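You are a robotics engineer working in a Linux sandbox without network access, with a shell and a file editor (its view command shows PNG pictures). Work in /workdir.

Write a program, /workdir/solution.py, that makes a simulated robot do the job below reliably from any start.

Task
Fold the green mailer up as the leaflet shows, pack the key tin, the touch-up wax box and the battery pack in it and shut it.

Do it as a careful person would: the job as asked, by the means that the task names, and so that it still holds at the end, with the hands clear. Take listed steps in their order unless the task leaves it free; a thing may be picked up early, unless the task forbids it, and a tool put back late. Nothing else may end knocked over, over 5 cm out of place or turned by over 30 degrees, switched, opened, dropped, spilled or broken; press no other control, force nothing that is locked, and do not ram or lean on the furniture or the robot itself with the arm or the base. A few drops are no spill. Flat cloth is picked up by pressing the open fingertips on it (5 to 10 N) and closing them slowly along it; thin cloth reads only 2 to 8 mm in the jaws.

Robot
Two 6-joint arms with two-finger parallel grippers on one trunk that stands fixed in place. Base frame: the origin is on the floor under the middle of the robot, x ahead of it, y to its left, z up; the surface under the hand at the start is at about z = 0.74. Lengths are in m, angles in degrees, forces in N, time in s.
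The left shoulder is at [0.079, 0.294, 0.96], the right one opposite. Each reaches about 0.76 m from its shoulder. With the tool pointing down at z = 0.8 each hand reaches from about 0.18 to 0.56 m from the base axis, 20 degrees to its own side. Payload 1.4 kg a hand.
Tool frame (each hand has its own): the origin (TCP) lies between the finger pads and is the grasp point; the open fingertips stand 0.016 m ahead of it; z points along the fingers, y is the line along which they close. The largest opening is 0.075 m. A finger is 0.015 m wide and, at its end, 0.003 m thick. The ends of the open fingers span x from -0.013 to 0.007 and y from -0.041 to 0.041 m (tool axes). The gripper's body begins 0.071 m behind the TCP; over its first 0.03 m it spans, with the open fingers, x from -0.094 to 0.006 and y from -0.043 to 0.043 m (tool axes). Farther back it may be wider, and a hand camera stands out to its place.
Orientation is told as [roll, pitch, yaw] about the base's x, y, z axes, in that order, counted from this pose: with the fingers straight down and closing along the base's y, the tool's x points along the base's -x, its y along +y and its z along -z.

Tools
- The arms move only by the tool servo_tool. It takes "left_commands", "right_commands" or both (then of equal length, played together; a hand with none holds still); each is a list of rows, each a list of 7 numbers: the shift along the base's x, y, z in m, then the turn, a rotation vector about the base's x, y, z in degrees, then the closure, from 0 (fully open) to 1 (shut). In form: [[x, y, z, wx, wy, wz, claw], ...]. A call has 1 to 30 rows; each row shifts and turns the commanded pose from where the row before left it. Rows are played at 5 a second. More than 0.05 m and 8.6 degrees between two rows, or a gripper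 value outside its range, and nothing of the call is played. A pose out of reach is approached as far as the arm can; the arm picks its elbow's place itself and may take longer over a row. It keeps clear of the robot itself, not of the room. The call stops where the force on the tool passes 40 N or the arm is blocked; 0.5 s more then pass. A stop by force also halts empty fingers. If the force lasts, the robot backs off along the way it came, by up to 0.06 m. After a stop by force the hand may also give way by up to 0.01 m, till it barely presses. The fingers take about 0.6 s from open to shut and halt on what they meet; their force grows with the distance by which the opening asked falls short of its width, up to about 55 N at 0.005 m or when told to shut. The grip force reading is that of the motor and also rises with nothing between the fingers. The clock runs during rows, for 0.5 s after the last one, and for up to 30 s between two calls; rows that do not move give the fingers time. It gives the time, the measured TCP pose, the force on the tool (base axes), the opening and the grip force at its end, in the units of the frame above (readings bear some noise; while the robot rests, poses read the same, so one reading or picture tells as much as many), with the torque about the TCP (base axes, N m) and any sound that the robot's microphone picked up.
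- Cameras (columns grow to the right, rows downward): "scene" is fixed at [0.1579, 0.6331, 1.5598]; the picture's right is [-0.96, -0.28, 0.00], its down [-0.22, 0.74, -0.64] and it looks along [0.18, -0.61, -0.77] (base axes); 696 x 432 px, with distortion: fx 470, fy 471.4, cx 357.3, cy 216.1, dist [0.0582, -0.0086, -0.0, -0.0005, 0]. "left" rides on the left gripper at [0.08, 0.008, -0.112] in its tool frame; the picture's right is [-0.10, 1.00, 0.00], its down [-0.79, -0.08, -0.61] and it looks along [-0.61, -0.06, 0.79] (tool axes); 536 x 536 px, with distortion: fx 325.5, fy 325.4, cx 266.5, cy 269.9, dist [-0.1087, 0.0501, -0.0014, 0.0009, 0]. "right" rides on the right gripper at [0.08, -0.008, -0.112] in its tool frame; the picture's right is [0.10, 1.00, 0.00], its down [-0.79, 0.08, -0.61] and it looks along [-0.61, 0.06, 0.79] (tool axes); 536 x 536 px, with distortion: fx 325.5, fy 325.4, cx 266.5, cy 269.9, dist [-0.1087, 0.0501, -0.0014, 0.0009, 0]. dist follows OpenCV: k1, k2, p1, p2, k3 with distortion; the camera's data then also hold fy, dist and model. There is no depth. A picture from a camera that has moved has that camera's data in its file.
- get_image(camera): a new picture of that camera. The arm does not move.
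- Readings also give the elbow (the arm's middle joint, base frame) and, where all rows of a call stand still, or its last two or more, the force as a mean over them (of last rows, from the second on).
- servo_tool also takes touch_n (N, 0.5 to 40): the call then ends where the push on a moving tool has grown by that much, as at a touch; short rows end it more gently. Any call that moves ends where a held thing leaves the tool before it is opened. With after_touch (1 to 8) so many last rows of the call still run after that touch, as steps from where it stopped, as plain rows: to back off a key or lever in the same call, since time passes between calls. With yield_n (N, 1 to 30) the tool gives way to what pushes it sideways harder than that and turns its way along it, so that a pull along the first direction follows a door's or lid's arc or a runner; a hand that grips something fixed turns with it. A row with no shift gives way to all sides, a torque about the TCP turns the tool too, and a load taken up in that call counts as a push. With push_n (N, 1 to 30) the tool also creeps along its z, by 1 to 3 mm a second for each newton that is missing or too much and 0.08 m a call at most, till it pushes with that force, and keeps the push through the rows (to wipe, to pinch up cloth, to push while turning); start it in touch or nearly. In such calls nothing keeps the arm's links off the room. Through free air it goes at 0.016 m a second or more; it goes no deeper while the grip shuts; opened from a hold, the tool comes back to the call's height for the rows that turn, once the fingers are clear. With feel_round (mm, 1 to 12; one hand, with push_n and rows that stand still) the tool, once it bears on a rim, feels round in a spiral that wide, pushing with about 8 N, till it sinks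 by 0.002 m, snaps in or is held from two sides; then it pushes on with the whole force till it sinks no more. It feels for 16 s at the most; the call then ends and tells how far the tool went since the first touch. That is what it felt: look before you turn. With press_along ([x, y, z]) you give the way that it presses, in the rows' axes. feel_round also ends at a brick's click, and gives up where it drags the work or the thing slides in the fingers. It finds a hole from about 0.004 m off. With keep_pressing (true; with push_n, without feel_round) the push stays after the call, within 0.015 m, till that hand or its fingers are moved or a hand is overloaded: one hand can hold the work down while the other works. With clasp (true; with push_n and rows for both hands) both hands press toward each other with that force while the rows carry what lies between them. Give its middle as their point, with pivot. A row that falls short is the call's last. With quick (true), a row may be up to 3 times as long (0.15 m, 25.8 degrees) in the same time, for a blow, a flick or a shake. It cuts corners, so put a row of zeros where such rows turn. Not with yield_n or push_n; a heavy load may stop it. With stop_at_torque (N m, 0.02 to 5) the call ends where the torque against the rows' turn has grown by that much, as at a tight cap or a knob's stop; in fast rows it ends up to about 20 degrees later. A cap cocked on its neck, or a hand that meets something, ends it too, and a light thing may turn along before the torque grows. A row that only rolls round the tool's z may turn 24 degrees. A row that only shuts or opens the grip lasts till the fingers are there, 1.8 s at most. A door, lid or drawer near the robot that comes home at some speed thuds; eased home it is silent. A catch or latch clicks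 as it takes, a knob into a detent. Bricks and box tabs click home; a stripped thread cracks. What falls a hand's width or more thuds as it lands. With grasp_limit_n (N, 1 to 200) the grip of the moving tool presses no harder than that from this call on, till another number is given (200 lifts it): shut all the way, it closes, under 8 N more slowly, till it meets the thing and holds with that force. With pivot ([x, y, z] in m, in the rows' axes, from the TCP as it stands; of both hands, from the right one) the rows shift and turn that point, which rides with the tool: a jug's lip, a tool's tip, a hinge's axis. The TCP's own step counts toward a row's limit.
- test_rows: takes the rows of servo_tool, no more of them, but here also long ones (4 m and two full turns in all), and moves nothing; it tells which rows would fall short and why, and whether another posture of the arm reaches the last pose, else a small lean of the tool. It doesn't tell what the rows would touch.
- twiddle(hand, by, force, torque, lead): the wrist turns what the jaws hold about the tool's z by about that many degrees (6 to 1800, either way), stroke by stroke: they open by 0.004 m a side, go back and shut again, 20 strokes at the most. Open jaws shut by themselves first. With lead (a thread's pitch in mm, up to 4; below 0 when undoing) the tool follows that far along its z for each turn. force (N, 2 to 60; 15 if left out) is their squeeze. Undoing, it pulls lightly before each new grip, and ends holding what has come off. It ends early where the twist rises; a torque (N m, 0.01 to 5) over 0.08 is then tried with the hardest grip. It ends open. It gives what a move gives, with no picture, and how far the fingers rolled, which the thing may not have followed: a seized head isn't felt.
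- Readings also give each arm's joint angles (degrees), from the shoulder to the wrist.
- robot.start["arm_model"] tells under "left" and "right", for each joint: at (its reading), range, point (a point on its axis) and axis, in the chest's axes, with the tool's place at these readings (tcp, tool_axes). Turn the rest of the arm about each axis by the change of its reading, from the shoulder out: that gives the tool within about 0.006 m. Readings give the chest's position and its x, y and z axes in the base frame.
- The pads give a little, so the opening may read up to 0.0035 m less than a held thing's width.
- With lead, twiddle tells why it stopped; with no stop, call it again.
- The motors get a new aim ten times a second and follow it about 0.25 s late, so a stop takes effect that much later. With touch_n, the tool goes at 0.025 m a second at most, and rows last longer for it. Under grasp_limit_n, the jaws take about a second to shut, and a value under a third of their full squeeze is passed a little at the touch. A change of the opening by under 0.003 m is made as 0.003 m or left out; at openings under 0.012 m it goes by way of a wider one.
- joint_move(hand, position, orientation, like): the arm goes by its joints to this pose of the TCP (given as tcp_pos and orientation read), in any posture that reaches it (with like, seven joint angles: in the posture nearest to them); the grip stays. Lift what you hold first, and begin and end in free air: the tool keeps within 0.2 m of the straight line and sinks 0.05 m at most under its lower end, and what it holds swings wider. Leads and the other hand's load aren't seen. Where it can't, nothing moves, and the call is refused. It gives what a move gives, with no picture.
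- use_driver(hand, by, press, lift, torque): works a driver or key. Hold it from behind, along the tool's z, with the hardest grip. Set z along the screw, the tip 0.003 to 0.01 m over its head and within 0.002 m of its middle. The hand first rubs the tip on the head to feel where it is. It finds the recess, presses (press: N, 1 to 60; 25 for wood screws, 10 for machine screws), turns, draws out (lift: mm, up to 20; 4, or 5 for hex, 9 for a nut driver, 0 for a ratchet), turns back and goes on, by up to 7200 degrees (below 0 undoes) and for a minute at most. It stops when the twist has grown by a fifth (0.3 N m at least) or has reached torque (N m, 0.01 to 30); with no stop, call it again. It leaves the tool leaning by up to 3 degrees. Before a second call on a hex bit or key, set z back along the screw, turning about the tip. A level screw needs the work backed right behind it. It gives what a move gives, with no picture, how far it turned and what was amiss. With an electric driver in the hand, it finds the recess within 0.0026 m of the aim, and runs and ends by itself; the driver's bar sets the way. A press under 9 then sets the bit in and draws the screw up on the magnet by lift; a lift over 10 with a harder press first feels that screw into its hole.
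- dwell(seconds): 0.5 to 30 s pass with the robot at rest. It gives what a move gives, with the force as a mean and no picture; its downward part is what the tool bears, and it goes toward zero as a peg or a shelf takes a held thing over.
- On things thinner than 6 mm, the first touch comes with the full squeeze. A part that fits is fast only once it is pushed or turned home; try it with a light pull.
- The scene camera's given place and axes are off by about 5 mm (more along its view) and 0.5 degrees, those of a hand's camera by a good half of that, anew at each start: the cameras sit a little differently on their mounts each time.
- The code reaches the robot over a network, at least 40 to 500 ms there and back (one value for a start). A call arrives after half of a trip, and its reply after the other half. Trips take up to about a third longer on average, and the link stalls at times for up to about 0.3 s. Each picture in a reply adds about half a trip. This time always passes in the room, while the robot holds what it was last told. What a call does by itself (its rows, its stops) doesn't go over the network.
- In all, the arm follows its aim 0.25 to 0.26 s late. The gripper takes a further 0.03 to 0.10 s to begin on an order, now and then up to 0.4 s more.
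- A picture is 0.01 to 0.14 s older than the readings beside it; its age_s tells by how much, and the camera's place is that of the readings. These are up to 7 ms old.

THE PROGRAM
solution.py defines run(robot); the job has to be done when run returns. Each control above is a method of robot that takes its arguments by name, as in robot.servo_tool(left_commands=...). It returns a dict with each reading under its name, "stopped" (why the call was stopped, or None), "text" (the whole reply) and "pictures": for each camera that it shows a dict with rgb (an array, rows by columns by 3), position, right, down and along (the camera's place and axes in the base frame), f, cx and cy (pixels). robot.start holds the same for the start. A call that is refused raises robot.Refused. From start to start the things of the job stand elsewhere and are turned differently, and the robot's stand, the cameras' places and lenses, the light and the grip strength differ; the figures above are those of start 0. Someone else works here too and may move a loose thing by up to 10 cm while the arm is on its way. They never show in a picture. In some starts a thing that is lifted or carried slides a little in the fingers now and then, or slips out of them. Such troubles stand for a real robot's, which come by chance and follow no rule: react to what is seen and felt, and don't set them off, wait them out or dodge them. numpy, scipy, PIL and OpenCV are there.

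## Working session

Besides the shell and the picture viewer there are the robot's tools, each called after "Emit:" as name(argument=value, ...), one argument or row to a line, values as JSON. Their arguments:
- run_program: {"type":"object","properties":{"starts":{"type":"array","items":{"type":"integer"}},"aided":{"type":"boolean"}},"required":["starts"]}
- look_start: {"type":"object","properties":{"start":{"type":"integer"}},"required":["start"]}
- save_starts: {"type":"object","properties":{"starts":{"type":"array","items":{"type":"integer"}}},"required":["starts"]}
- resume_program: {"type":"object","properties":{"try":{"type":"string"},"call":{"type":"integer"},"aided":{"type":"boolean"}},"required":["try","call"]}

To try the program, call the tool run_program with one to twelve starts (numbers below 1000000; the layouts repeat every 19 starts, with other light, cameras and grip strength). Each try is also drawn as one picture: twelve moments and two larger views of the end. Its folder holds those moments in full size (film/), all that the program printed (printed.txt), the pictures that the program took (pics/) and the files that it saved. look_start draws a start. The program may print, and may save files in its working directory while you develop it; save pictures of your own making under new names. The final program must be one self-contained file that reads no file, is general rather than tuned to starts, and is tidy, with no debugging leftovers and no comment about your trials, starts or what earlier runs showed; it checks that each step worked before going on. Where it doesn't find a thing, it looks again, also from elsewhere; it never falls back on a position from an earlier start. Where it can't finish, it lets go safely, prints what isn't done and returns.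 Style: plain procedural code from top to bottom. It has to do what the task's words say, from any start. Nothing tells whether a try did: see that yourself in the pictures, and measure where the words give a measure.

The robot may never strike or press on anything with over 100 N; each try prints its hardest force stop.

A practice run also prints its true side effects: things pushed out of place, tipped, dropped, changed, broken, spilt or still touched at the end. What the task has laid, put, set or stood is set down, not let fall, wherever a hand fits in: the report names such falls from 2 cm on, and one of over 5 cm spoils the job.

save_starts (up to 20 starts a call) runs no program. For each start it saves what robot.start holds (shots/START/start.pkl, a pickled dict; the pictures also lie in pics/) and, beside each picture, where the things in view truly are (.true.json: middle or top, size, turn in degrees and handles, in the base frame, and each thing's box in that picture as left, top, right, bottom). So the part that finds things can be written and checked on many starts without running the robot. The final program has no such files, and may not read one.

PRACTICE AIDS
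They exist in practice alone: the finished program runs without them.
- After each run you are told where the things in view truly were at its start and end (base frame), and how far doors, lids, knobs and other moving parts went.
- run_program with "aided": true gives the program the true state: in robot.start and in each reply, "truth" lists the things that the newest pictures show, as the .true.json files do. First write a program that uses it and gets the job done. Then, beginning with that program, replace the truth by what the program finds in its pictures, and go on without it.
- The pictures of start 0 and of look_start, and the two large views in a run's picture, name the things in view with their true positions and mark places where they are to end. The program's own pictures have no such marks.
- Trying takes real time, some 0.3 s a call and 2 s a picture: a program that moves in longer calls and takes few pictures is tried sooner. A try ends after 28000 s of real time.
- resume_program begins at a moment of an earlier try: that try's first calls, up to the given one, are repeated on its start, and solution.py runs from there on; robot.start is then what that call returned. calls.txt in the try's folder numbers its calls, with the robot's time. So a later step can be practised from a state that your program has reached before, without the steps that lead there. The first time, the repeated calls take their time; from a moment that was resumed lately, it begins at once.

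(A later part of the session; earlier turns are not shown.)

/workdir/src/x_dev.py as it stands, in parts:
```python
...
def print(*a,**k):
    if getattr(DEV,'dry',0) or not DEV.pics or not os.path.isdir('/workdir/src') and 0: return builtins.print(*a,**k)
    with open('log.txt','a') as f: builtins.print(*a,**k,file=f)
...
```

View /workdir/runs/075_start210/film.png

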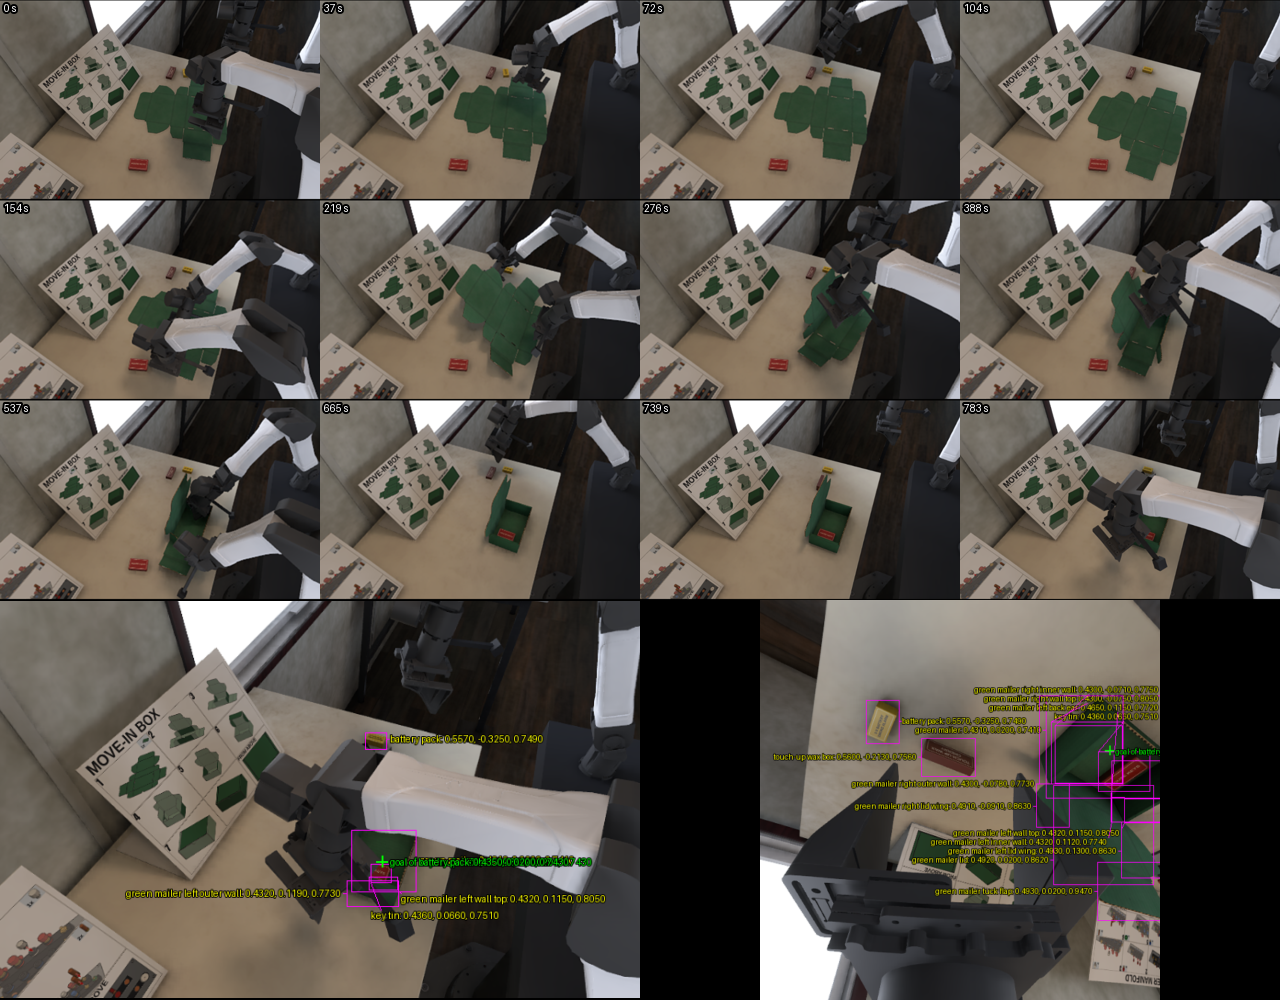

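```bash
cd /workdir/runs/075_start210; ls; ls pics | wc -l; cat printed.txt; tail -90 calls.txt | cut -c1-220; cat ../../dev/ov.py; cat ../../dev/pc.py
```

```text
calls.txt
film
film.png
pics
printed.txt
solution.py
238
packing the touch-up wax box: the touch-up wax box is not where it was
packing the touch-up wax box: the touch-up wax box is not where it was
packing the touch-up wax box: the touch-up wax box is not where it was
packing the touch-up wax box: the touch-up wax box is not where it was
Not done: packing the touch-up wax box, and what comes after it.
278 603.3 s servo_tool
279 605.2 s servo_tool
280 607.0 s servo_tool
281 608.5 s servo_tool
282 611.1 s servo_tool
283 613.8 s servo_tool
284 615.9 s servo_tool
285 616.2 s get_image
286 616.8 s get_image
287 618.7 s servo_tool
288 619.1 s get_image
289 619.7 s get_image
290 625.1 s servo_tool
291 631.8 s servo_tool
292 632.2 s get_image
293 634.7 s servo_tool
294 637.5 s servo_tool
295 639.0 s servo_tool
296 640.4 s servo_tool
297 642.2 s servo_tool
298 644.0 s servo_tool
299 644.4 s get_image
300 646.9 s servo_tool
301 647.3 s get_image
302 649.6 s servo_tool
303 651.1 s servo_tool
304 652.4 s servo_tool
305 654.3 s servo_tool
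306 655.6 s servo_tool
307 656.0 s get_image
308 658.4 s servo_tool
309 661.7 s servo_tool
310 665.3 s servo_tool
311 665.8 s get_image
312 671.9 s servo_tool
313 673.8 s servo_tool
314 675.3 s servo_tool
315 675.7 s get_image
316 677.7 s servo_tool
317 678.1 s get_image
318 684.3 s servo_tool
319 686.3 s servo_tool
320 688.4 s servo_tool
321 688.8 s get_image
322 691.3 s servo_tool
323 691.8 s get_image
324 694.1 s servo_tool
325 694.5 s get_image
326 700.8 s servo_tool
327 702.7 s servo_tool
328 704.5 s servo_tool
329 705.0 s get_image
330 708.8 s servo_tool
331 709.2 s get_image
332 712.1 s servo_tool
333 715.4 s servo_tool
334 715.8 s get_image
335 719.7 s servo_tool
336 720.1 s get_image
337 720.8 s get_image
338 723.9 s servo_tool
339 724.3 s get_image
340 724.9 s get_image
341 728.8 s servo_tool
342 732.3 s servo_tool
343 732.7 s get_image
344 735.6 s servo_tool
345 739.0 s servo_tool
346 739.4 s get_image
347 743.3 s servo_tool
348 743.7 s get_image
349 744.3 s get_image
350 748.8 s servo_tool
351 751.7 s servo_tool
352 752.1 s get_image
353 755.1 s servo_tool
354 758.2 s servo_tool
355 758.6 s get_image
356 762.5 s servo_tool
357 762.9 s get_image
358 763.6 s get_image
359 767.9 s servo_tool
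360 770.9 s servo_tool
361 771.4 s get_image
362 774.1 s servo_tool
363 777.5 s servo_tool
364 778.0 s get_image
365 781.9 s servo_tool
366 782.4 s get_image
367 783.0 s get_image
import sys,cv2,numpy as np,glob
run=sorted(glob.glob(f'/workdir/runs/{sys.argv[1]}*'))[0]; ims=[]
H=int(sys.argv[3]) if len(sys.argv)>3 else 400
for k in sys.argv[2].split(','):
    if k[0]=='p':
        f=sorted(glob.glob(f'{run}/pics/*{int(k[1:]):03d}_*.png'))[0]; im=cv2.imread(f); im=(255*(im/255)**.75).astype(np.uint8)
        if 'scene' not in f: im=im[::-1,::-1][100:].copy()
    elif k[0]=='f': im=cv2.imread(sorted(glob.glob(f'{run}/film/*'))[int(k[1:])])
    else: im=cv2.imread(f'{run}/o{int(k):03d}.jpg')
    im=cv2.resize(im,(int(im.shape[1]*H/im.shape[0]),H),interpolation=cv2.INTER_AREA); cv2.putText(im,k,(4,16),0,.55,(0,255,255),2); ims.append(im)
C=int(sys.argv[4]) if len(sys.argv)>4 else 3
rows=[np.hstack(ims[i:i+C]) for i in range(0,len(ims),C)]; W=max(r.shape[1] for r in rows)
cv2.imwrite('/workdir/v/a.png',np.vstack([np.pad(r,((0,0),(0,W-r.shape[1]),(0,0))) for r in rows]))
"""pc.py RUN t0 t1 : picture numbers taken between two robot times"""
import sys,glob
run=sorted(glob.glob(f'/workdir/runs/{sys.argv[1]}*'))[0]
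pics=sorted((f.split('/')[-1][:-4] for f in glob.glob(run+'/pics/*.png')),key=lambda s:int(s.split('_')[0]))
calls=[l.split() for l in open(run+'/calls.txt') if 'get_image' in l]
print(' '.join(f'{p}@{c[1]}' for p,c in zip(pics[::-1],calls[::-1]) if float(sys.argv[2])<=float(c[1])<=float(sys.argv[3])))
```

```bash
cd /workdir; python3 dev/pc.py 075_start210 660 785; ls runs/075_start210/pics | head -5
```

```text
414_right@783.0 413_left@782.4 411_scene@778.0 408_right@771.4 405_right@763.6 404_left@762.9 402_scene@758.6 399_right@752.1 396_right@744.3 395_left@743.7 393_scene@739.4 390_right@732.7 387_right@724.9 386_left@724.3 384_right@720.8 383_left@720.1 381_scene@715.8 378_right@709.2 376_right@705.0 371_right@694.5 369_right@691.8 367_right@688.8 363_right@678.1 361_right@675.7 357_right@665.8
000_left.json
000_left.png
000_right.json
000_right.png
000_scene.json
```

View /workdir/runs/075_start211/film.png

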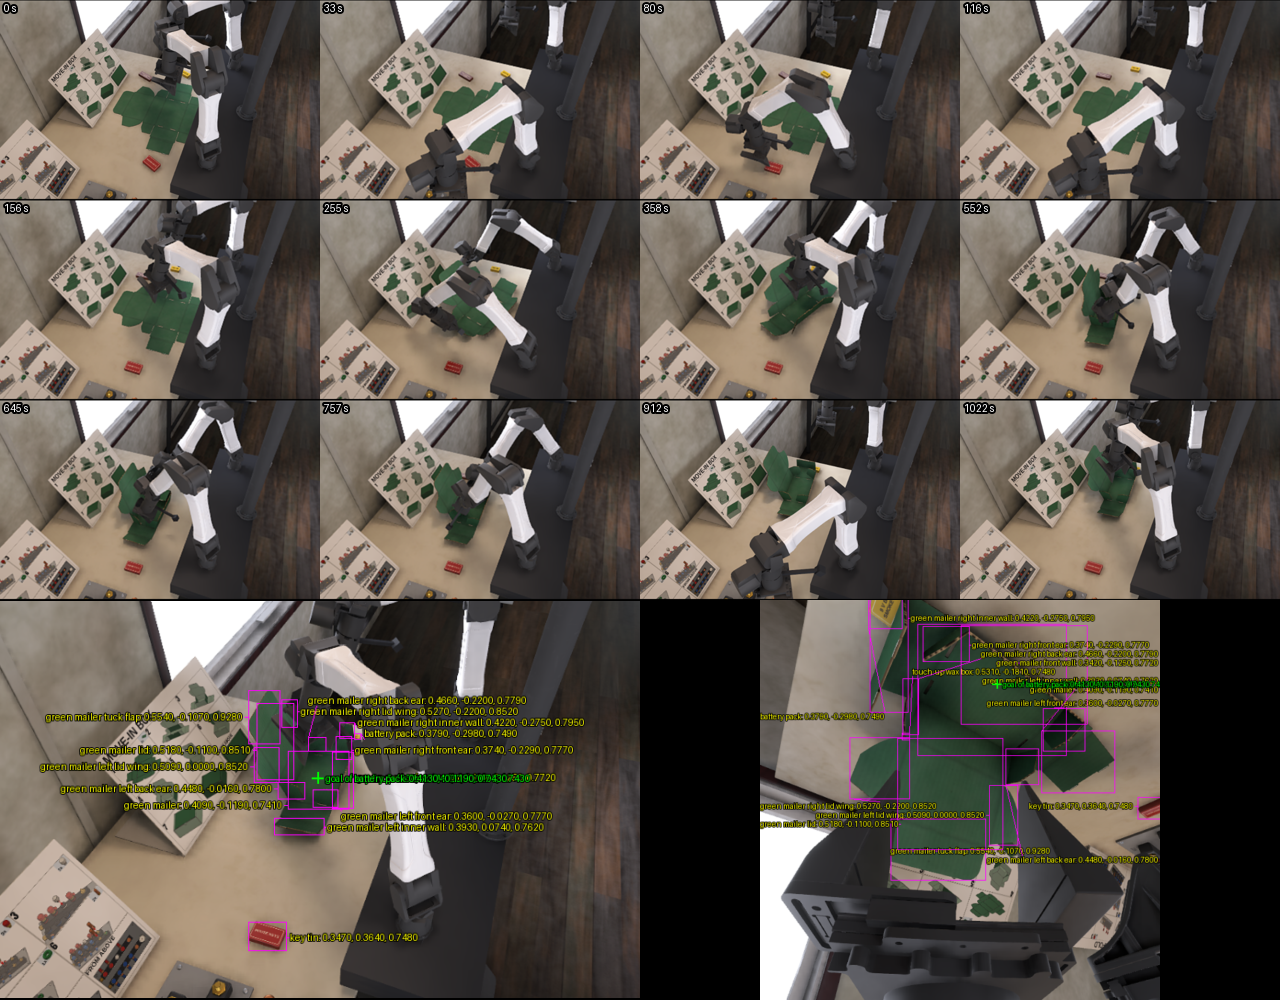

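```bash
cd /workdir; python3 dev/ov.py 075_start210 p357,p361,p363,p367,p369,p371,p376,p378,p390 330 3; python3 dev/pc.py 075_start211 480 1030
```

```text
579_right@1022.2 578_left@1021.7 576_right@1019.6 575_left@1019.1 573_right@1014.7 572_left@1014.3 570_right@1012.3 569_left@1011.9 567_right@1006.6 566_left@1006.1 564_scene@1001.0 562_right@990.4 561_left@990.0 559_right@988.1 558_left@987.6 550_left@967.5 544_right@958.7 542_right@955.7 541_left@955.3 535_left@941.7 532_right@933.2 531_left@932.7 529_right@930.5 528_left@930.1 526_right@925.8 525_left@925.3 523_right@923.2 522_left@922.8 520_right@917.7 519_left@917.3 517_scene@912.2 515_right@901.5 514_left@901.1 512_right@899.2 511_left@898.8 502_left@879.1 497_right@870.3 495_right@865.0 494_left@864.5 492_right@862.5 491_left@862.1 485_left@846.1 481_right@838.9 479_right@836.0 478_left@835.6 472_left@822.8 469_right@809.6 468_left@809.1 466_right@807.1 465_left@806.6 463_right@800.1 462_left@799.7 460_right@797.5 458_left@797.1 453_left@787.2 448_right@777.9 446_right@769.5 445_left@769.1 443_right@767.0 442_left@766.5 435_left@750.0 430_left@737.4 427_right@731.0 425_right@727.9 424_left@727.5 417_left@715.8 414_right@706.2 413_left@705.7 411_right@703.8 410_left@703.4 367_right@628.1 364_left@621.9 362_right@618.6 361_left@618.1 354_left@606.2 351_right@596.4 350_left@595.9 348_right@594.0 347_left@593.5 345_right@585.8 344_left@585.3 342_right@583.4 341_left@582.9 301_right@504.5 298_left@498.6 295_right@493.2 294_left@492.8 292_right@490.9 291_left@490.4
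```

View /workdir/v/a.png

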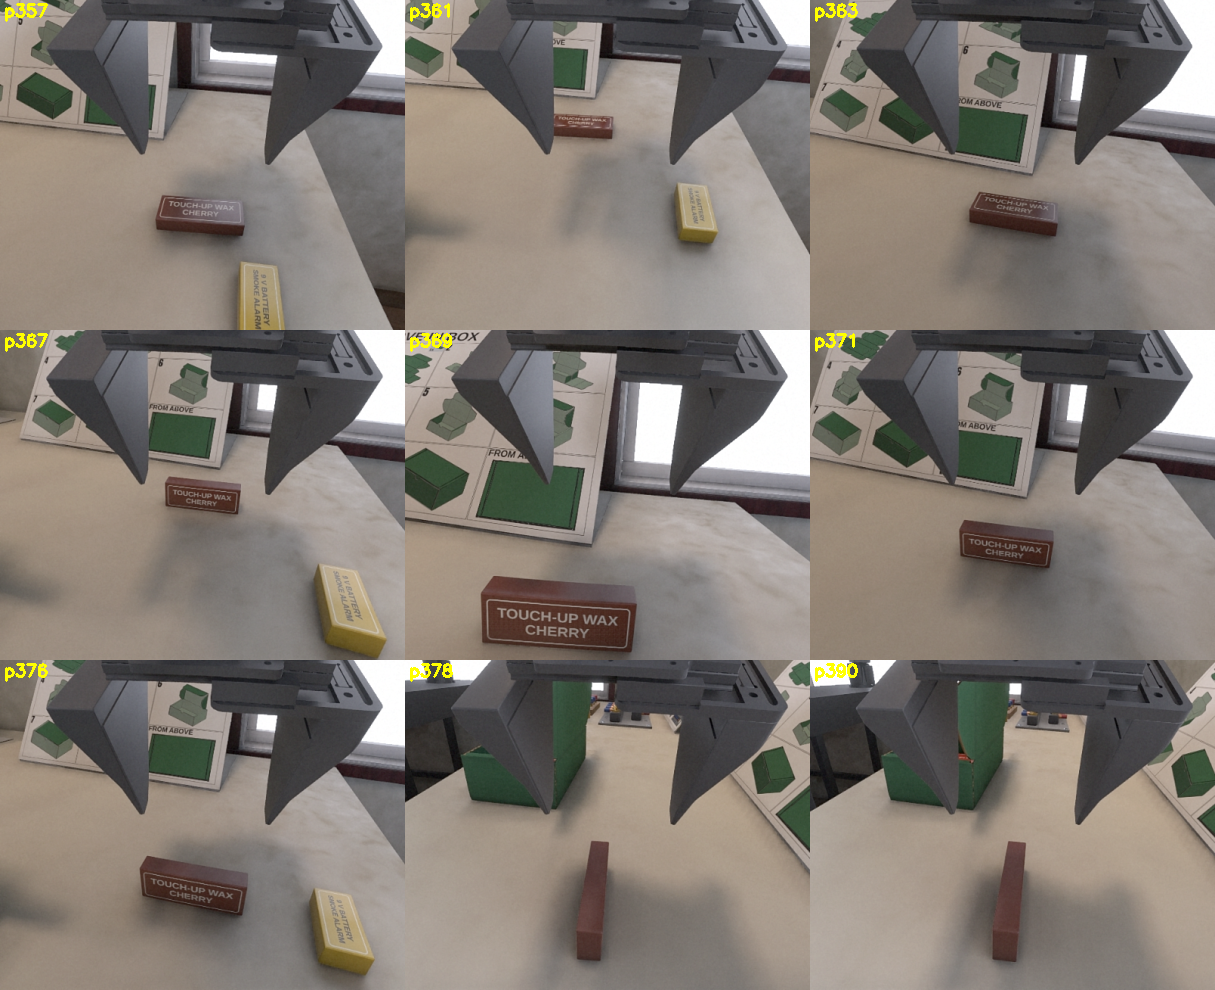

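```bash
cd /workdir; python3 dev/ov.py 075_start211 p301,p342,p345,p367,p410,p411,p413,p414,p425,p427,p443,p446 330 3; awk '$2>500 && $2<712' runs/075_start211/calls.txt | cut -c1-150 | awk '{printf "%s:%s:%s ", $1,$2,substr($4,1,1)} END{print ""}'
```

```text
256:501.7:s 257:504.1:s 258:504.5:g 259:507.7:s 260:513.7:s 261:516.0:s 262:518.1:s 263:521.0:s 264:522.8:s 265:524.8:s 266:526.8:s 267:529.5:s 268:532.1:s 269:535.1:s 270:536.6:s 271:537.6:s 272:538.6:s 273:540.7:s 274:542.5:s 275:543.9:s 276:545.2:s 277:546.5:s 278:549.4:s 279:550.9:s 280:552.4:s 281:556.0:s 282:559.0:s 283:560.6:s 284:562.1:s 285:563.5:s 286:566.7:s 287:568.2:s 288:569.8:s 289:571.2:s 290:574.5:s 291:577.1:s 292:579.7:s 293:581.6:s 294:582.6:s 295:582.9:g 296:583.4:g 297:585.0:s 298:585.3:g 299:585.8:g 300:593.2:s 301:593.5:g 302:594.0:g 303:595.6:s 304:595.9:g 305:596.4:g 306:603.4:s 307:605.9:s 308:606.2:g 309:608.6:s 310:610.7:s 311:612.7:s 312:614.9:s 313:617.8:s 314:618.1:g 315:618.6:g 316:621.6:s 317:621.9:g 318:625.3:s 319:627.8:s 320:628.1:g 321:631.7:s 322:637.8:s 323:640.0:s 324:642.1:s 325:645.1:s 326:646.9:s 327:648.9:s 328:650.9:s 329:653.4:s 330:656.0:s 331:658.6:s 332:659.8:s 333:660.8:s 334:662.4:s 335:664.2:s 336:665.6:s 337:667.0:s 338:668.2:s 339:669.8:s 340:671.3:s 341:672.3:s 342:673.7:s 343:674.9:s 344:676.1:s 345:678.2:s 346:679.8:s 347:681.4:s 348:682.7:s 349:684.0:s 350:685.1:s 351:687.2:s 352:688.7:s 353:689.7:s 354:691.4:s 355:692.6:s 356:693.9:s 357:696.2:s 358:698.7:s 359:701.2:s 360:703.1:s 361:703.4:g 362:703.8:g 363:705.4:s 364:705.7:g 365:706.2:g 
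```

View /workdir/v/a.png

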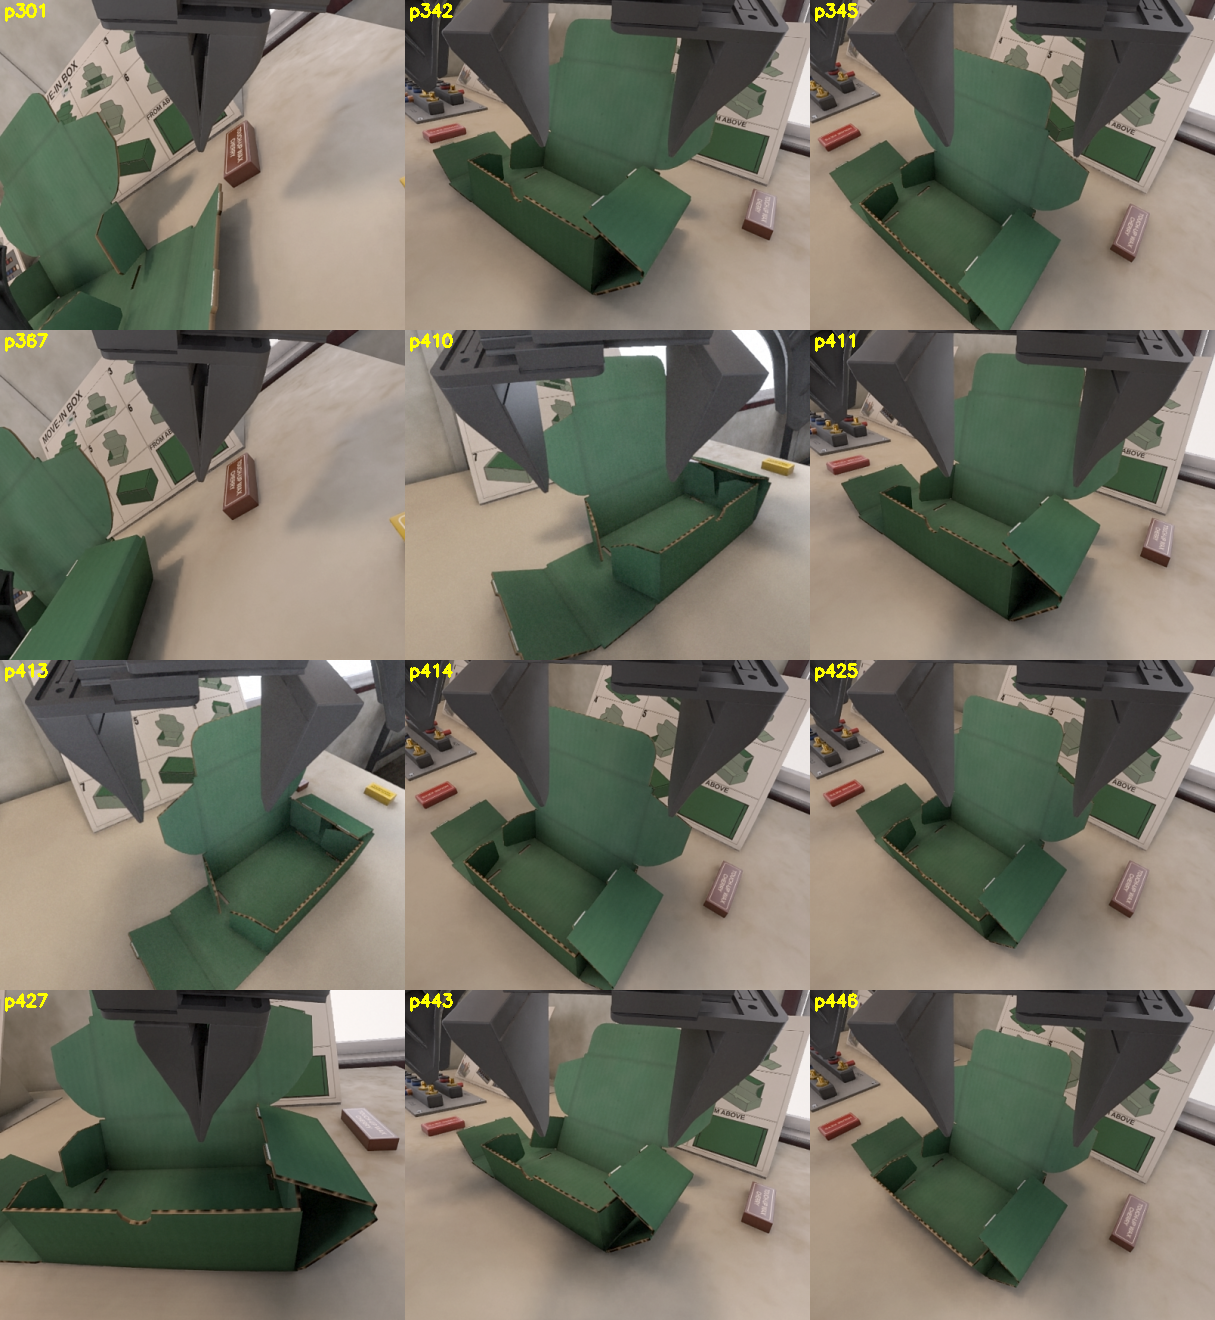

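```bash
cd /workdir; cp -r src old/src_075; cat src/x_dev.py; cat src/e9.py; grep -n -A32 "^def lock_side" src/f_fold.py
```

```text
# ---------------------------------------------------------------- development only
import pickle, os
np.set_printoptions(precision=2,suppress=True,linewidth=190)
TN={'front wall':'front','back wall':'back','lid':'lid','tuck flap':'flap'}
for a in HANDS:
    for k,v in {'front ear':'front ear','back ear':'back ear','outer wall':'outer','wall top':'top','inner wall':'inner','lid wing':'wing'}.items(): TN[a+' '+k]=a+' '+v
def short(n): return n if ' ' not in n else n[0].upper()+''.join(w[0] for w in n.split()[1:]) if 'ear' in n else n[0].upper()+n.split()[1][:3]
def overlay(shot,scale=1):
    im=(255*(np.clip(shot.rgb,0,255)/255)**.75*(.6+.4*shot.clear[...,None])).astype(np.uint8)
    im=cv2.resize(im,None,fx=scale,fy=scale)
    px,ac,pan,J=visible_edges(shot,S.x,np.ones(len(NAMES),bool))
    if len(px):
        ok=edge_profile(shot,px,ac,1)[0].max(1)>.45
        for p,o in zip(px,ok): cv2.circle(im,tuple(np.rint((p+.5)*scale-.5).astype(int)),1,(255,255,0) if o else (255,0,0),-1)
    return im if shot.name=='scene' else im[::-1,::-1][int(100*scale):]
def save(n): pickle.dump({k:v for k,v in S.__dict__.items() if k not in('robot','views')},open(n+'.pkl','wb'))
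def load(robot,f):
    S.__dict__.update(pickle.load(open('/workdir/runs/'+f+'.pkl','rb'))); S.robot=robot; S.reply=robot.start
    for h in HANDS:
        if not getattr(DEV,'dry',0) and np.linalg.norm(read_pose(S.reply,h)[0]-S.aim[h][0])>6: S.aim[h]=read_pose(S.reply,h)
    if len(S.x)==61: S.x=np.insert(S.x,3,0); S.cov=np.insert(np.insert(S.cov,3,0,0),3,0,1)
    S.clicks=0; S.pressed_home=False; S.__dict__.setdefault('carried',None)
    if 'gap' not in S.__dict__: S.gap={h:75*(1-S.grip[h]) for h in HANDS}
DEV=SimpleNamespace(log=[],n=0,truth={},quiet=False,pics=True,cheat=False,last={})
_make,_track,_play=make_shot,track,play
def make_shot(reply,name):
    DEV.truth={t['name']:t for t in reply.get('truth',[])}; DEV.reply=reply
    shot=_make(reply,name); shot.truth=DEV.truth; return shot
def track(shots,enough):
    unsure=[n for n in NAMES[1:] if S.cov[ANGLE[n],ANGLE[n]]>15**2]
    x0=S.x.copy(); c0=S.cov.copy(); h=shots[0].name
    tip=lambda: tip_place(h) if h in HANDS else S.x[:3].copy()
    a=tip(); q=_track(shots,enough); DEV.n+=1; truth={}
    for shot in shots: truth.update(shot.truth)
    T={TN[n[13:]]:t['now'] for n,t in truth.items() if n[13:] in TN and 'now' in t}; m=truth.get('green mailer')
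    txt=' '.join(f"{short(n)}={angle(n):.0f}"+(f"/{T[n]:.0f}" if n in T and abs(T[n]-angle(n))>1.5 else '') for n in NAMES[1:] if n in T and (abs(T[n]-x0[ANGLE[n]])>3.5 or abs(angle(n)-x0[ANGLE[n]])>3.5 or n in(unsure or{})) or n not in T and n in (unsure or {}))
    if not DEV.quiet: print(f" #{DEV.n} {''.join(s.name[0] for s in shots)} t{S.reply['time']:.0f} {S.found.sum():.0f}/{S.shown.sum():.0f}{'' if q else ' FAIL'} d{np.round(tip()-a).astype(int)} box{np.round(S.x[:3]).astype(int)}"+(f" T[{m['centre'][0]*1000:.0f} {m['centre'][1]*1000:.0f} {m['yaw']+90:.0f}]"+(f" tilt{m['tilt']}" if m['tilt'] else '') if m else ''),txt)
    if DEV.cheat:
        for n,v in T.items(): expect(n,v,1.5)
    if DEV.pics:
        cv2.imwrite(f'o{DEV.n:03d}.jpg',np.hstack([cv2.resize(im,(im.shape[1]*432//im.shape[0],432)) for im in map(overlay,shots)])[...,::-1])
        pickle.dump((x0,c0,dict(S.seen_at),{k:v for k,v in S.reply.items() if k!='pictures'},[(s.name,s.lens,s.q,s.gap) for s in shots],unsure,truth),open(f'o{DEV.n:03d}.pkl','wb'))
    return q
def play(paths,**o):
    ok=_play(paths,**o); r=S.reply
    if ok and DEV.pics: DEV.log.append((dict(S.aim),{k:v for k,v in r.items() if k not in('pictures','truth','text')})); pickle.dump(DEV.log,open('log.pkl','wb'))
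    extra={k:v for k,v in r.items() if k not in S.robot.start and k not in('truth',) and 'allow a turn' not in k and 'mean force' not in k and 'so far' not in k and 'stopped in' not in k}
    if not ok or extra: print(' !!',r['time'],str(r['stopped'])[:70],str(extra)[:160])
    return ok
def say(h,tip=TIP,tag=''):
    p,R=S.aim[h]; q=arm_angles(h,p,R)[0]; p,R=arm_pose(h,q+joint_error(h,q)); o,A=mailer_frame()
    print(f"  {tag} {h[0]} t{S.reply['time']:.0f} aim{np.round(A.T@(p+R@tip-o),1)} at{np.round(tip_place(h,tip),1)} F{np.round(A.T@S.reply[h+'_contact_force'],0)} gap{S.reply[h+'_finger_gap']*1000:.1f}")
def peek(*cams,tag=''):
    T={}
    for c in cams: T.update({t['name']:t for t in S.robot.get_image(camera=c).get('truth',[])})
    m=T.get('green mailer',{})
    if DEV.cheat and tag=='set':
        for n,t in T.items():
            if n[13:] in TN and 'now' in t: expect(TN[n[13:]],t['now'],1.5)
    now={short(TN[n[13:]]):t['now'] for n,t in sorted(T.items()) if n[13:] in TN and 'now' in t}
    if m: now.update(x=m['centre'][0]*1000,y=m['centre'][1]*1000,yaw=m['yaw']+90,tilt=m['tilt'])
    new={k:v for k,v in now.items() if abs(v-DEV.last.get(k,0))>1.5}; DEV.last.update(new)
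    print('  TRUE',tag,' '.join(f"{k}={v:.0f}" for k,v in new.items()))
_save=save
def save(n): _save(n); print('SAVED',n,S.calls)
class Counted:
    def __init__(s,r): s.r=r; s.start=r.start; s.Refused=r.Refused
    def __getattr__(s,k):
        def f(**a): S.calls+=1; return getattr(s.r,k)(**a)
        return f
_begin,_load=begin,load
def begin(robot): _begin(robot); S.robot=Counted(robot); S.calls=0
def load(robot,f,calls=None):
    _load(robot,f); S.robot=Counted(robot)
    if calls: S.calls=calls

import builtins
def print(*a,**k):
    if getattr(DEV,'dry',0) or not DEV.pics or not os.path.isdir('/workdir/src') and 0: return builtins.print(*a,**k)
    with open('log.txt','a') as f: builtins.print(*a,**k,file=f)
def stage(aim):
    print('== DONE',aim,'t',S.reply['time'],'call',S.calls); _save('c%d'%S.calls) if DEV.pics else 0
def note(thing,fits):
    t=DEV.truth.get(thing.name); p=max(fits,key=lambda f:f[1])
    if p[1]>.45 and p[3] is thing: print('   ',thing.name[:3],np.round(p[0]).astype(int),' '.join(f'{f[1]:.2f}' for f in fits),*([np.round([t['centre'][0]*1000,t['centre'][1]*1000,t['yaw']]).astype(int)] if t else []))
def run(robot):
    load(robot,'068_start126/c491',518); S.gap['left']=58
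    expect('lid',72,8); expect('flap',102,5); may_have_moved(10,3)
    if getattr(DEV,'dry',0): expect('lid',38,1); expect('flap',68,1)
    try: survey('lid','flap'); shut_box(); print('SHUT')
    except Trouble as t: print('Not done',t); withdraw()
426:def lock_side(h):
427-    """Pinches the two halves of a side wall together and presses their ridge down with the gripper's palm,
428-    till the tabs click into their slots."""
429-    def palm(force):
430-        return push(h, [pushing(h, spot(h, -39, 95.5, 66), upright(h, 46), -UP * force, PALM)], 6)
431-
432-    S.clicks = 0
433-    glide(h, [roll_pose(h, *row) for row in ((55, 48, 0, 46), (62, 38, 0, 39), (74, 31, 0, 28), (82, 28, 0, 22))], 5)
434-    say(h); peek(h)
435-    for forces in ((0, 14, 24, 31, 37), (31, 37, 43), (31, 37, 43), (37, 43, 49)):
436-        squeeze(h, 200)
437-        say(h, tag='pinch'); peek(h)
438-        if S.reply[h + "_finger_gap"] < 0.0065:
439-            raise Trouble("the side wall has not come round its ears")
440-        squeeze(h, 7)
441-        for force in forces:
442-            if (S.clicks and force > 24) or not palm(force):
443-                break
444-            say(h, PALM); peek(h)
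445-        if S.clicks:
446-            break
447-        palm(24)
448-    for name in ("outer", "top", "inner", "front ear", "back ear"):
449-        expect(h + " " + name, 90, 0.5)
450-    expect("front", 88.5, 1.2)
451-    expect("back", 89.5, 1.2)
452-    may_have_moved(4, 2)
453-
454-
455-def side_grip(h, force=0.0, above=0.0):
456-    return pushing(h, spot(h, 5, 95, 26 + above), upright(h, 28), -UP * force)
457-
458-
```

```bash
cd /workdir; cat > dev/lk.py <<'EOF'
import glob,re,sys
for d in sorted(glob.glob('runs/07[0-4]_*')+glob.glob('runs/06[5-9]_*')):
    try: L=open(d+'/log.txt').read().split('\n')
    except: continue
    out=[]
    for i,l in enumerate(L):
        if l.startswith('  pinch'):
            j=i+1; n=0; cl=0; stops=0
            while j<len(L) and not L[j].startswith(' #') and not L[j].startswith('  pinch'):
                if ' aim[' in L[j]: n+=1
                cl+=L[j].count('click'); stops+='limit' in L[j]
                j+=1
            out.append(f"{l.split()[1]} gap{l.split('gap')[-1]} n{n} cl{cl} st{stops}")
    print(d[5:], ' | '.join(out))
EOF
python3 dev/lk.py | cut -c1-200
```

```text
065_start16 
066_start16 
067_start16 
068_start115 r gap8.6 n5 cl2 st0 | r gap9.2 n0 cl0 st0 | l gap8.2 n3 cl2 st0
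068_start116 
068_start118 
068_start120 r gap8.7 n5 cl2 st0 | r gap9.7 n0 cl0 st0 | l gap10.3 n3 cl2 st0
068_start121 
068_start122 r gap9.5 n5 cl0 st0 | r gap8.8 n3 cl0 st0 | r gap9.0 n1 cl2 st0 | l gap8.6 n4 cl0 st2 | l gap8.4 n2 cl2 st0
068_start124 
068_start125 r gap8.1 n5 cl2 st0 | r gap9.2 n0 cl0 st0 | l gap10.7 n4 cl2 st0
068_start126 r gap9.0 n5 cl0 st0 | r gap9.4 n3 cl2 st0 | r gap9.4 n0 cl0 st0 | l gap8.6 n5 cl0 st0 | l gap8.6 n3 cl2 st0
068_start129 r gap8.7 n4 cl2 st0 | l gap9.8 n3 cl2 st0
068_start131 r gap8.8 n5 cl0 st0 | r gap9.2 n3 cl0 st0 | r gap9.2 n3 cl0 st0 | r gap9.2 n1 cl0 st1 | l gap8.5 n4 cl2 st0
068_start132 
069_start126 
070_start126 
071_start126 
072_start126 
073_start116 r gap9.8 n5 cl0 st0 | r gap9.2 n3 cl0 st0 | r gap9.2 n2 cl2 st1 | r gap9.6 n0 cl0 st0 | l gap8.4 n5 cl0 st0 | l gap8.6 n3 cl2 st0
073_start118 r gap10.4 n5 cl2 st0 | l gap8.9 n3 cl2 st2 | l gap8.9 n0 cl0 st0
073_start121 r gap8.1 n3 cl2 st1 | l gap9.6 n3 cl2 st0
073_start124 r gap8.5 n5 cl0 st0 | r gap9.2 n2 cl2 st1 | r gap9.4 n0 cl0 st0 | l gap8.3 n4 cl2 st0
073_start132 r gap8.4 n4 cl2 st0 | l gap8.6 n3 cl2 st0
073_start133 r gap8.8 n3 cl2 st0 | l gap9.6 n5 cl2 st0 | l gap8.6 n0 cl0 st0
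073_start136 r gap8.1 n5 cl2 st0 | r gap9.0 n0 cl0 st0 | l gap8.3 n2 cl0 st2 | l gap8.5 n0 cl0 st1 | l gap8.6 n1 cl0 st1 | l gap8.8 n0 cl2 st0
073_start138 r gap8.4 n3 cl2 st0 | l gap8.7 n5 cl0 st0 | l gap9.0 n3 cl2 st0 | l gap9.0 n0 cl0 st0
073_start142 r gap9.9 n4 cl2 st0 | l gap8.7 n5 cl2 st0
073_start146 
073_start147 r gap8.4 n5 cl0 st0 | r gap9.0 n1 cl2 st0 | l gap9.0 n5 cl0 st0 | l gap8.7 n3 cl0 st0 | l gap8.7 n3 cl0 st0 | l gap8.7 n3 cl0 st0
073_start149 r gap9.6 n4 cl2 st0 | l gap8.2 n4 cl2 st0
074_start153 r gap8.8 n5 cl0 st0 | r gap9.2 n2 cl0 st1 | r gap9.6 n0 cl0 st1 | r gap9.6 n0 cl0 st1 | r gap8.4 n5 cl0 st0 | r gap9.2 n3 cl0 st0 | r gap9.2 n3 cl0 st0 | r gap9.2 n1 cl0 st1 | r gap8.4 n3
074_start156 r gap9.0 n5 cl0 st0 | r gap9.4 n3 cl0 st0 | r gap9.4 n3 cl0 st0 | r gap9.2 n3 cl0 st0 | r gap8.8 n5 cl0 st0 | r gap9.0 n2 cl0 st2 | r gap9.2 n0 cl2 st1 | l gap8.5 n5 cl0 st0 | l gap8.6 n3
074_start158 r gap8.9 n5 cl2 st0 | r gap9.5 n0 cl0 st0 | l gap8.4 n4 cl2 st0
074_start159 r gap8.3 n5 cl2 st0 | r gap8.8 n0 cl0 st0 | l gap9.4 n3 cl2 st0
074_start160 r gap8.6 n4 cl0 st2 | r gap9.0 n0 cl0 st1 | r gap9.5 n0 cl2 st0 | l gap8.3 n5 cl2 st0 | l gap8.6 n0 cl0 st0
074_start161 r gap10.2 n5 cl2 st0 | r gap9.4 n0 cl0 st0 | l gap8.4 n3 cl2 st1
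074_start163 r gap8.4 n4 cl2 st0 | l gap9.0 n2 cl0 st2 | l gap8.4 n0 cl0 st1 | l gap8.4 n1 cl2 st1 | l gap9.0 n0 cl0 st0
074_start164 r gap10.5 n3 cl2 st0 | l gap9.5 n5 cl2 st0
074_start165 r gap10.5 n5 cl0 st0 | r gap9.0 n2 cl0 st1 | r gap9.0 n1 cl2 st0 | l gap8.7 n5 cl2 st0 | l gap8.7 n0 cl0 st0
074_start167 r gap10.1 n4 cl2 st0 | l gap9.2 n4 cl2 st0
074_start168 r gap8.3 n5 cl2 st0 | l gap8.3 n4 cl2 st0
074_start169 r gap8.8 n5 cl2 st0 | l gap8.0 n3 cl2 st0
```

```bash
cd /workdir; awk '/DONE folding the left ears/{f=1} f{print} /DONE locking the right/{exit}' runs/074_start153/log.txt | cut -c1-170 | head -150
```

```text
== DONE folding the left ears in t 394.3 call 218
== DONE squaring the box up t 394.3 call 218
 #43 l t400 195/234 d[0 0 0] box[426  18  -1] T[437 15 -2] 
   l t403 aim[-32.7  60.1 -16.6] at[-6.  49.6 -4.5] F[-3. -0. 29.] gap0.0
 #44 r t405 122/156 d[ 0 -1  1] box[425  19  -1] T[437 15 -2] 
   r t414 aim[ 24.  -77.8  54.5] at[ 26.7 -76.   61.2] F[-4. -2.  4.] gap50.4
  TRUE  front=78 Rbe=90 Rfe=89 Rinn=89 Rout=90 Rtop=15
   l t422 aim[-26.3 104.8  20.2] at[-11.3 106.7  21. ] F[-1.  0. 10.] gap2.4
  TRUE  Lfe=85 Rbe=87 Rinn=98 Rout=85 Rtop=12 x=433 y=22 yaw=-5
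   l t431 aim[ -9.2 108.1  11.1] at[ 19.7 105.9  24.8] F[-1.  0. 18.] gap2.4
  TRUE  Lbe=84 Lfe=77 Rbe=89 Rinn=101 Rtop=10 x=450 y=20 yaw=4
   r t436 aim[ 24. -93.  28.] at[ 29.5 -85.   34.7] F[-1.  3.  5.] gap21.6
  TRUE  front=88 Rinn=132 Rout=90 Rtop=26 x=452
  pinch r t438 aim[ 24. -93.  28.] at[ 28.8 -89.5  33.2] F[ 2. -1.  7.] gap8.8
  TRUE  Rinn=123 Rtop=56
   r t441 aim[-39.  -95.5  66. ] at[-32.5 -91.   73.7] F[-2.  1.  8.] gap10.8
  TRUE  Rinn=120 Rtop=60
   r t443 aim[ -52.6 -104.7   53. ] at[-34.9 -91.6  69.2] F[-3. -2. 22.] gap11.2
  TRUE  Rinn=117 Rtop=63
   r t445 aim[ -62.7 -111.5   44.5] at[-37.4 -93.9  65.3] F[-6.  1. 26.] gap11.2
  TRUE  Rinn=115 Rtop=65
   r t446 aim[ -69.8 -116.4   39. ] at[-39.9 -94.8  61.4] F[-1.  1. 26.] gap11.2
  TRUE  Rinn=109 Rtop=71
   r t448 aim[ -76.1 -120.7   34.6] at[-40.9 -95.2  59.4] F[-0.  3. 33.] gap11.2
  TRUE  
  pinch r t451 aim[  -3.4 -115.3  -19.4] at[ 29.2 -92.2   9.7] F[-4. -2. 24.] gap9.2
  TRUE  Rinn=107 Rtop=73
   r t454 aim[ -69.8 -116.4   39. ] at[-40.5 -96.   60.5] F[-2.  0. 26.] gap10.0
  TRUE  
   r t455 aim[ -76.1 -120.7   34.6] at[-40.8 -96.3  59.6] F[-4.  0. 33.] gap10.0
  TRUE  
 !! 456.8 stopped in row 2 (right hand): the force on the tool passed its limit  {}
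  pinch r t462 aim[  -3.4 -115.3  -19.4] at[ 29.4 -92.4   4.1] F[-4. -5. 30.] gap9.6
  TRUE  x=456
 !! 464.3 stopped in row 3 (right hand): the force on the tool passed its limit  {}
  pinch r t469 aim[  -3.4 -115.3  -19.4] at[ 31.9 -90.9   5. ] F[-3. -3. 29.] gap9.6
  TRUE  Lfe=75 Rinn=109 Rtop=71 x=460 y=22
 !! 472.2 stopped in row 5 (right hand): the force on the tool passed its limit  {}
 #45 lrlr t485 532/818 d[38 30  0] box[384 -11  -2] T[396 -14 -3] front=85 Lfe=76/74 Rfe=90/82 Rbe=90/77 Rout=51 Rtop=90/38 Rinn=90/75
 #46 lrlr t493 584/747 d[1 1 0] box[383 -10  -2] T[396 -14 -3] Rfe=82 Rbe=73/77 Rout=50 Rtop=31/38 Rinn=82/75
 #47 l t502 66/77 d[ 0  0 -1] box[383 -10  -2] T[396 -14 -3] Rinn=82/75
   l t509 aim[-63.   42.   43.2] at[-65.9  42.4  43.8] F[-3.  1.  1.] gap2.8
 #48 lr t514 313/382 d[2 0 1] box[417  19   0] T[430 16 -1] Rtop=33/38 Rinn=79/75
== DONE squaring the box up t 514.1 call 297
 #49 l t517 174/260 d[-1  0  1] box[417  19   0] T[430 16 -1] front=79/83 Rinn=74
   l t521 aim[-32.1  60.5 -15.9] at[-10.   43.9   1.3] F[-2.  1. 24.] gap0.0
 #50 r t524 80/96 d[ 1 -1  1] box[417  20   0] T[431 16 -1] front=79/83
   r t532 aim[ 24.  -77.8  54.5] at[ 25.5 -77.3  58.2] F[-6. -4.  5.] gap50.4
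  TRUE  back=74 front=81 Lbe=73 Rbe=100 Rinn=81 Rout=87 Rtop=28 x=431 y=15 yaw=-1
   l t541 aim[-26.1 105.   20.5] at[-17.5 103.   29.3] F[-6.  0. 17.] gap2.4
  TRUE  Lfe=86 Rbe=94 x=425 y=19 yaw=-5
   l t550 aim[ -8.8 108.4  11.5] at[ 13.3 104.1  30.6] F[-4.  4. 21.] gap2.4
  TRUE  Lbe=82 Lfe=76 Rbe=88 Rout=81 Rtop=39 x=441 yaw=4
   r t553 aim[ 24. -93.  28.] at[ 24.7 -89.8  30.8] F[-0.  2.  3.] gap21.6
  TRUE  front=89 Rinn=111 Rout=90 Rtop=56
  pinch r t554 aim[ 24. -93.  28.] at[ 23.6 -92.6  30. ] F[-0.  0.  2.] gap8.4
  TRUE  Rinn=121 Rtop=58
   r t558 aim[-39.  -95.5  66. ] at[-36.6 -94.2  71.9] F[-2.  0.  8.] gap10.8
  TRUE  x=443
   r t560 aim[ -52.5 -104.7   53.3] at[-37.6 -94.3  69. ] F[-6. -2. 22.] gap10.8
  TRUE  Lfe=74 Rinn=119 Rtop=61
   r t561 aim[ -62.5 -111.5   45. ] at[-40.3 -95.9  66.3] F[-4.  1. 25.] gap10.8
  TRUE  Lbe=80
   r t563 aim[ -69.6 -116.4   39.6] at[-42.5 -97.8  62. ] F[-4.  1. 26.] gap10.4
  TRUE  Rinn=117 Rtop=62
   r t564 aim[ -75.8 -120.6   35.2] at[-44.1 -97.9  59.9] F[-2.  2. 30.] gap10.8
  TRUE  Rtop=64
  pinch r t567 aim[  -3.2 -115.2  -18.9] at[ 26.4 -95.1   9.3] F[-4. -1. 25.] gap9.2
  TRUE  Rinn=115
   r t570 aim[ -69.6 -116.4   39.6] at[-43.2 -98.   61.4] F[-4. -1. 25.] gap10.0
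  TRUE  
   r t572 aim[ -75.8 -120.6   35.2] at[-44.  -99.1  60. ] F[-4.  1. 27.] gap10.0
  TRUE  
   r t573 aim[ -82.1 -124.9   31.1] at[-45.  -99.1  58.6] F[-4. -2. 38.] gap10.0
  TRUE  
  pinch r t577 aim[  -3.2 -115.2  -18.9] at[ 26.6 -94.6   9.2] F[-4. -3. 26.] gap9.2
  TRUE  
   r t580 aim[ -69.6 -116.4   39.6] at[-43.2 -98.4  61.8] F[-4. -0. 25.] gap10.0
  TRUE  
   r t581 aim[ -75.8 -120.6   35.2] at[-43.8 -99.6  59.6] F[-1.  5. 30.] gap10.0
  TRUE  
   r t582 aim[ -82.1 -124.9   31.1] at[-44.7 -99.5  59. ] F[ 3.  4. 36.] gap10.0
  TRUE  y=17
  pinch r t586 aim[  -3.2 -115.2  -18.9] at[ 26.5 -94.7   9.5] F[-3. -3. 26.] gap9.2
  TRUE  
   r t589 aim[ -75.8 -120.6   35.2] at[-44.1 -99.2  59.3] F[-5. -0. 35.] gap10.0
  TRUE  Rinn=117
 !! 590.5 stopped in row 2 (right hand): the force on the tool passed its limit  {}
 #51 lrlr t603 561/832 d[46 31  0] box[378 -10   2] T[389 -14 1] Lfe=69/68 Rfe=90/83 Rbe=90/77 Rout=50 Rtop=90/38 Rinn=90/74
 #52 lrlr t611 641/762 d[0 0 1] box[376 -11   2] T[389 -14 1] Rfe=81/83 Rbe=74/77 Rout=50 Rtop=27/38 Rinn=85/74
 #53 l t621 60/71 d[ 1  1 -1] box[376 -10   2] T[389 -14 1] Rinn=85/74
   l t627 aim[-62.1  42.   43.3] at[-64.8  42.5  46.2] F[-4.  2.  2.] gap2.8
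 #54 lr t632 303/379 d[1 0 1] box[419  19   0] T[431 15 -1] Rbe=80/75 Rtop=27/38 Rinn=84/74
== DONE squaring the box up t 632.1 call 383
 #55 l t635 175/198 d[1 0 0] box[418  19   0] T[431 15 -1] Rinn=82/74
   l t639 aim[-32.   60.6 -16. ] at[-8.6 42.9  1.4] F[-1.  1. 24.] gap0.0
 #56 r t641 68/97 d[ 2 -1  1] box[418  20   0] T[431 15 -1] Rtop=33/38 Rinn=80/74
   r t650 aim[ 24.  -77.8  54.5] at[ 23.6 -77.2  56.1] F[-3. -4.  4.] gap50.4
  TRUE  front=82 Lbe=73 Lfe=68 Rbe=92 Rinn=86 Rout=86 Rtop=26 x=431 y=15 yaw=-1
   l t659 aim[-26.1 105.   20.5] at[-16.5 104.4  28.8] F[-3.  1. 11.] gap2.4
  TRUE  Lfe=85 Rbe=88 Rinn=84 Rtop=31 x=424 y=20 yaw=-6
   l t668 aim[ -8.8 108.4  11.5] at[ 13.1 102.8  30.9] F[-4.  2. 22.] gap2.4
  TRUE  Lbe=84 Lfe=76 Lout=3 Rinn=81 Rout=81 Rtop=40 x=436 y=18 yaw=1 tilt=2
   r t671 aim[ 24. -93.  28.] at[ 24.7 -90.2  30. ] F[1. 2. 1.] gap22.0
  TRUE  Rbe=90 Rinn=113 Rout=90 Rtop=57
  pinch r t672 aim[ 24. -93.  28.] at[ 23.  -92.1  28.3] F[ 1.  3. -0.] gap8.4
  TRUE  front=89 Rinn=120 Rtop=60
   r t676 aim[-39.  -95.5  66. ] at[-36.3 -92.9  72.1] F[-3. -0. 12.] gap9.6
  TRUE  back=83 Lfe=74 Lout=1 Rinn=115 Rtop=65 x=440 yaw=3 tilt=0
   r t678 aim[ -52.6 -104.7   53.3] at[-37.2 -93.2  68.7] F[-4.  1. 23.] gap9.6
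  TRUE  Rinn=101 Rtop=80
 !! 680.0 None {'heard': 'click, click'}
   r t680 aim[ -62.6 -111.4   44.9] at[-41.  -95.7  64.3] F[-3.  1. 27.] gap9.6
  TRUE  
 #57 lrlr t689 746/897 d[-2  8  0] box[426  16   3] T[440 10 2] Rout=91 Rtop=90/84 Rinn=90/95
== DONE locking the right side t 689.2 call 420
```

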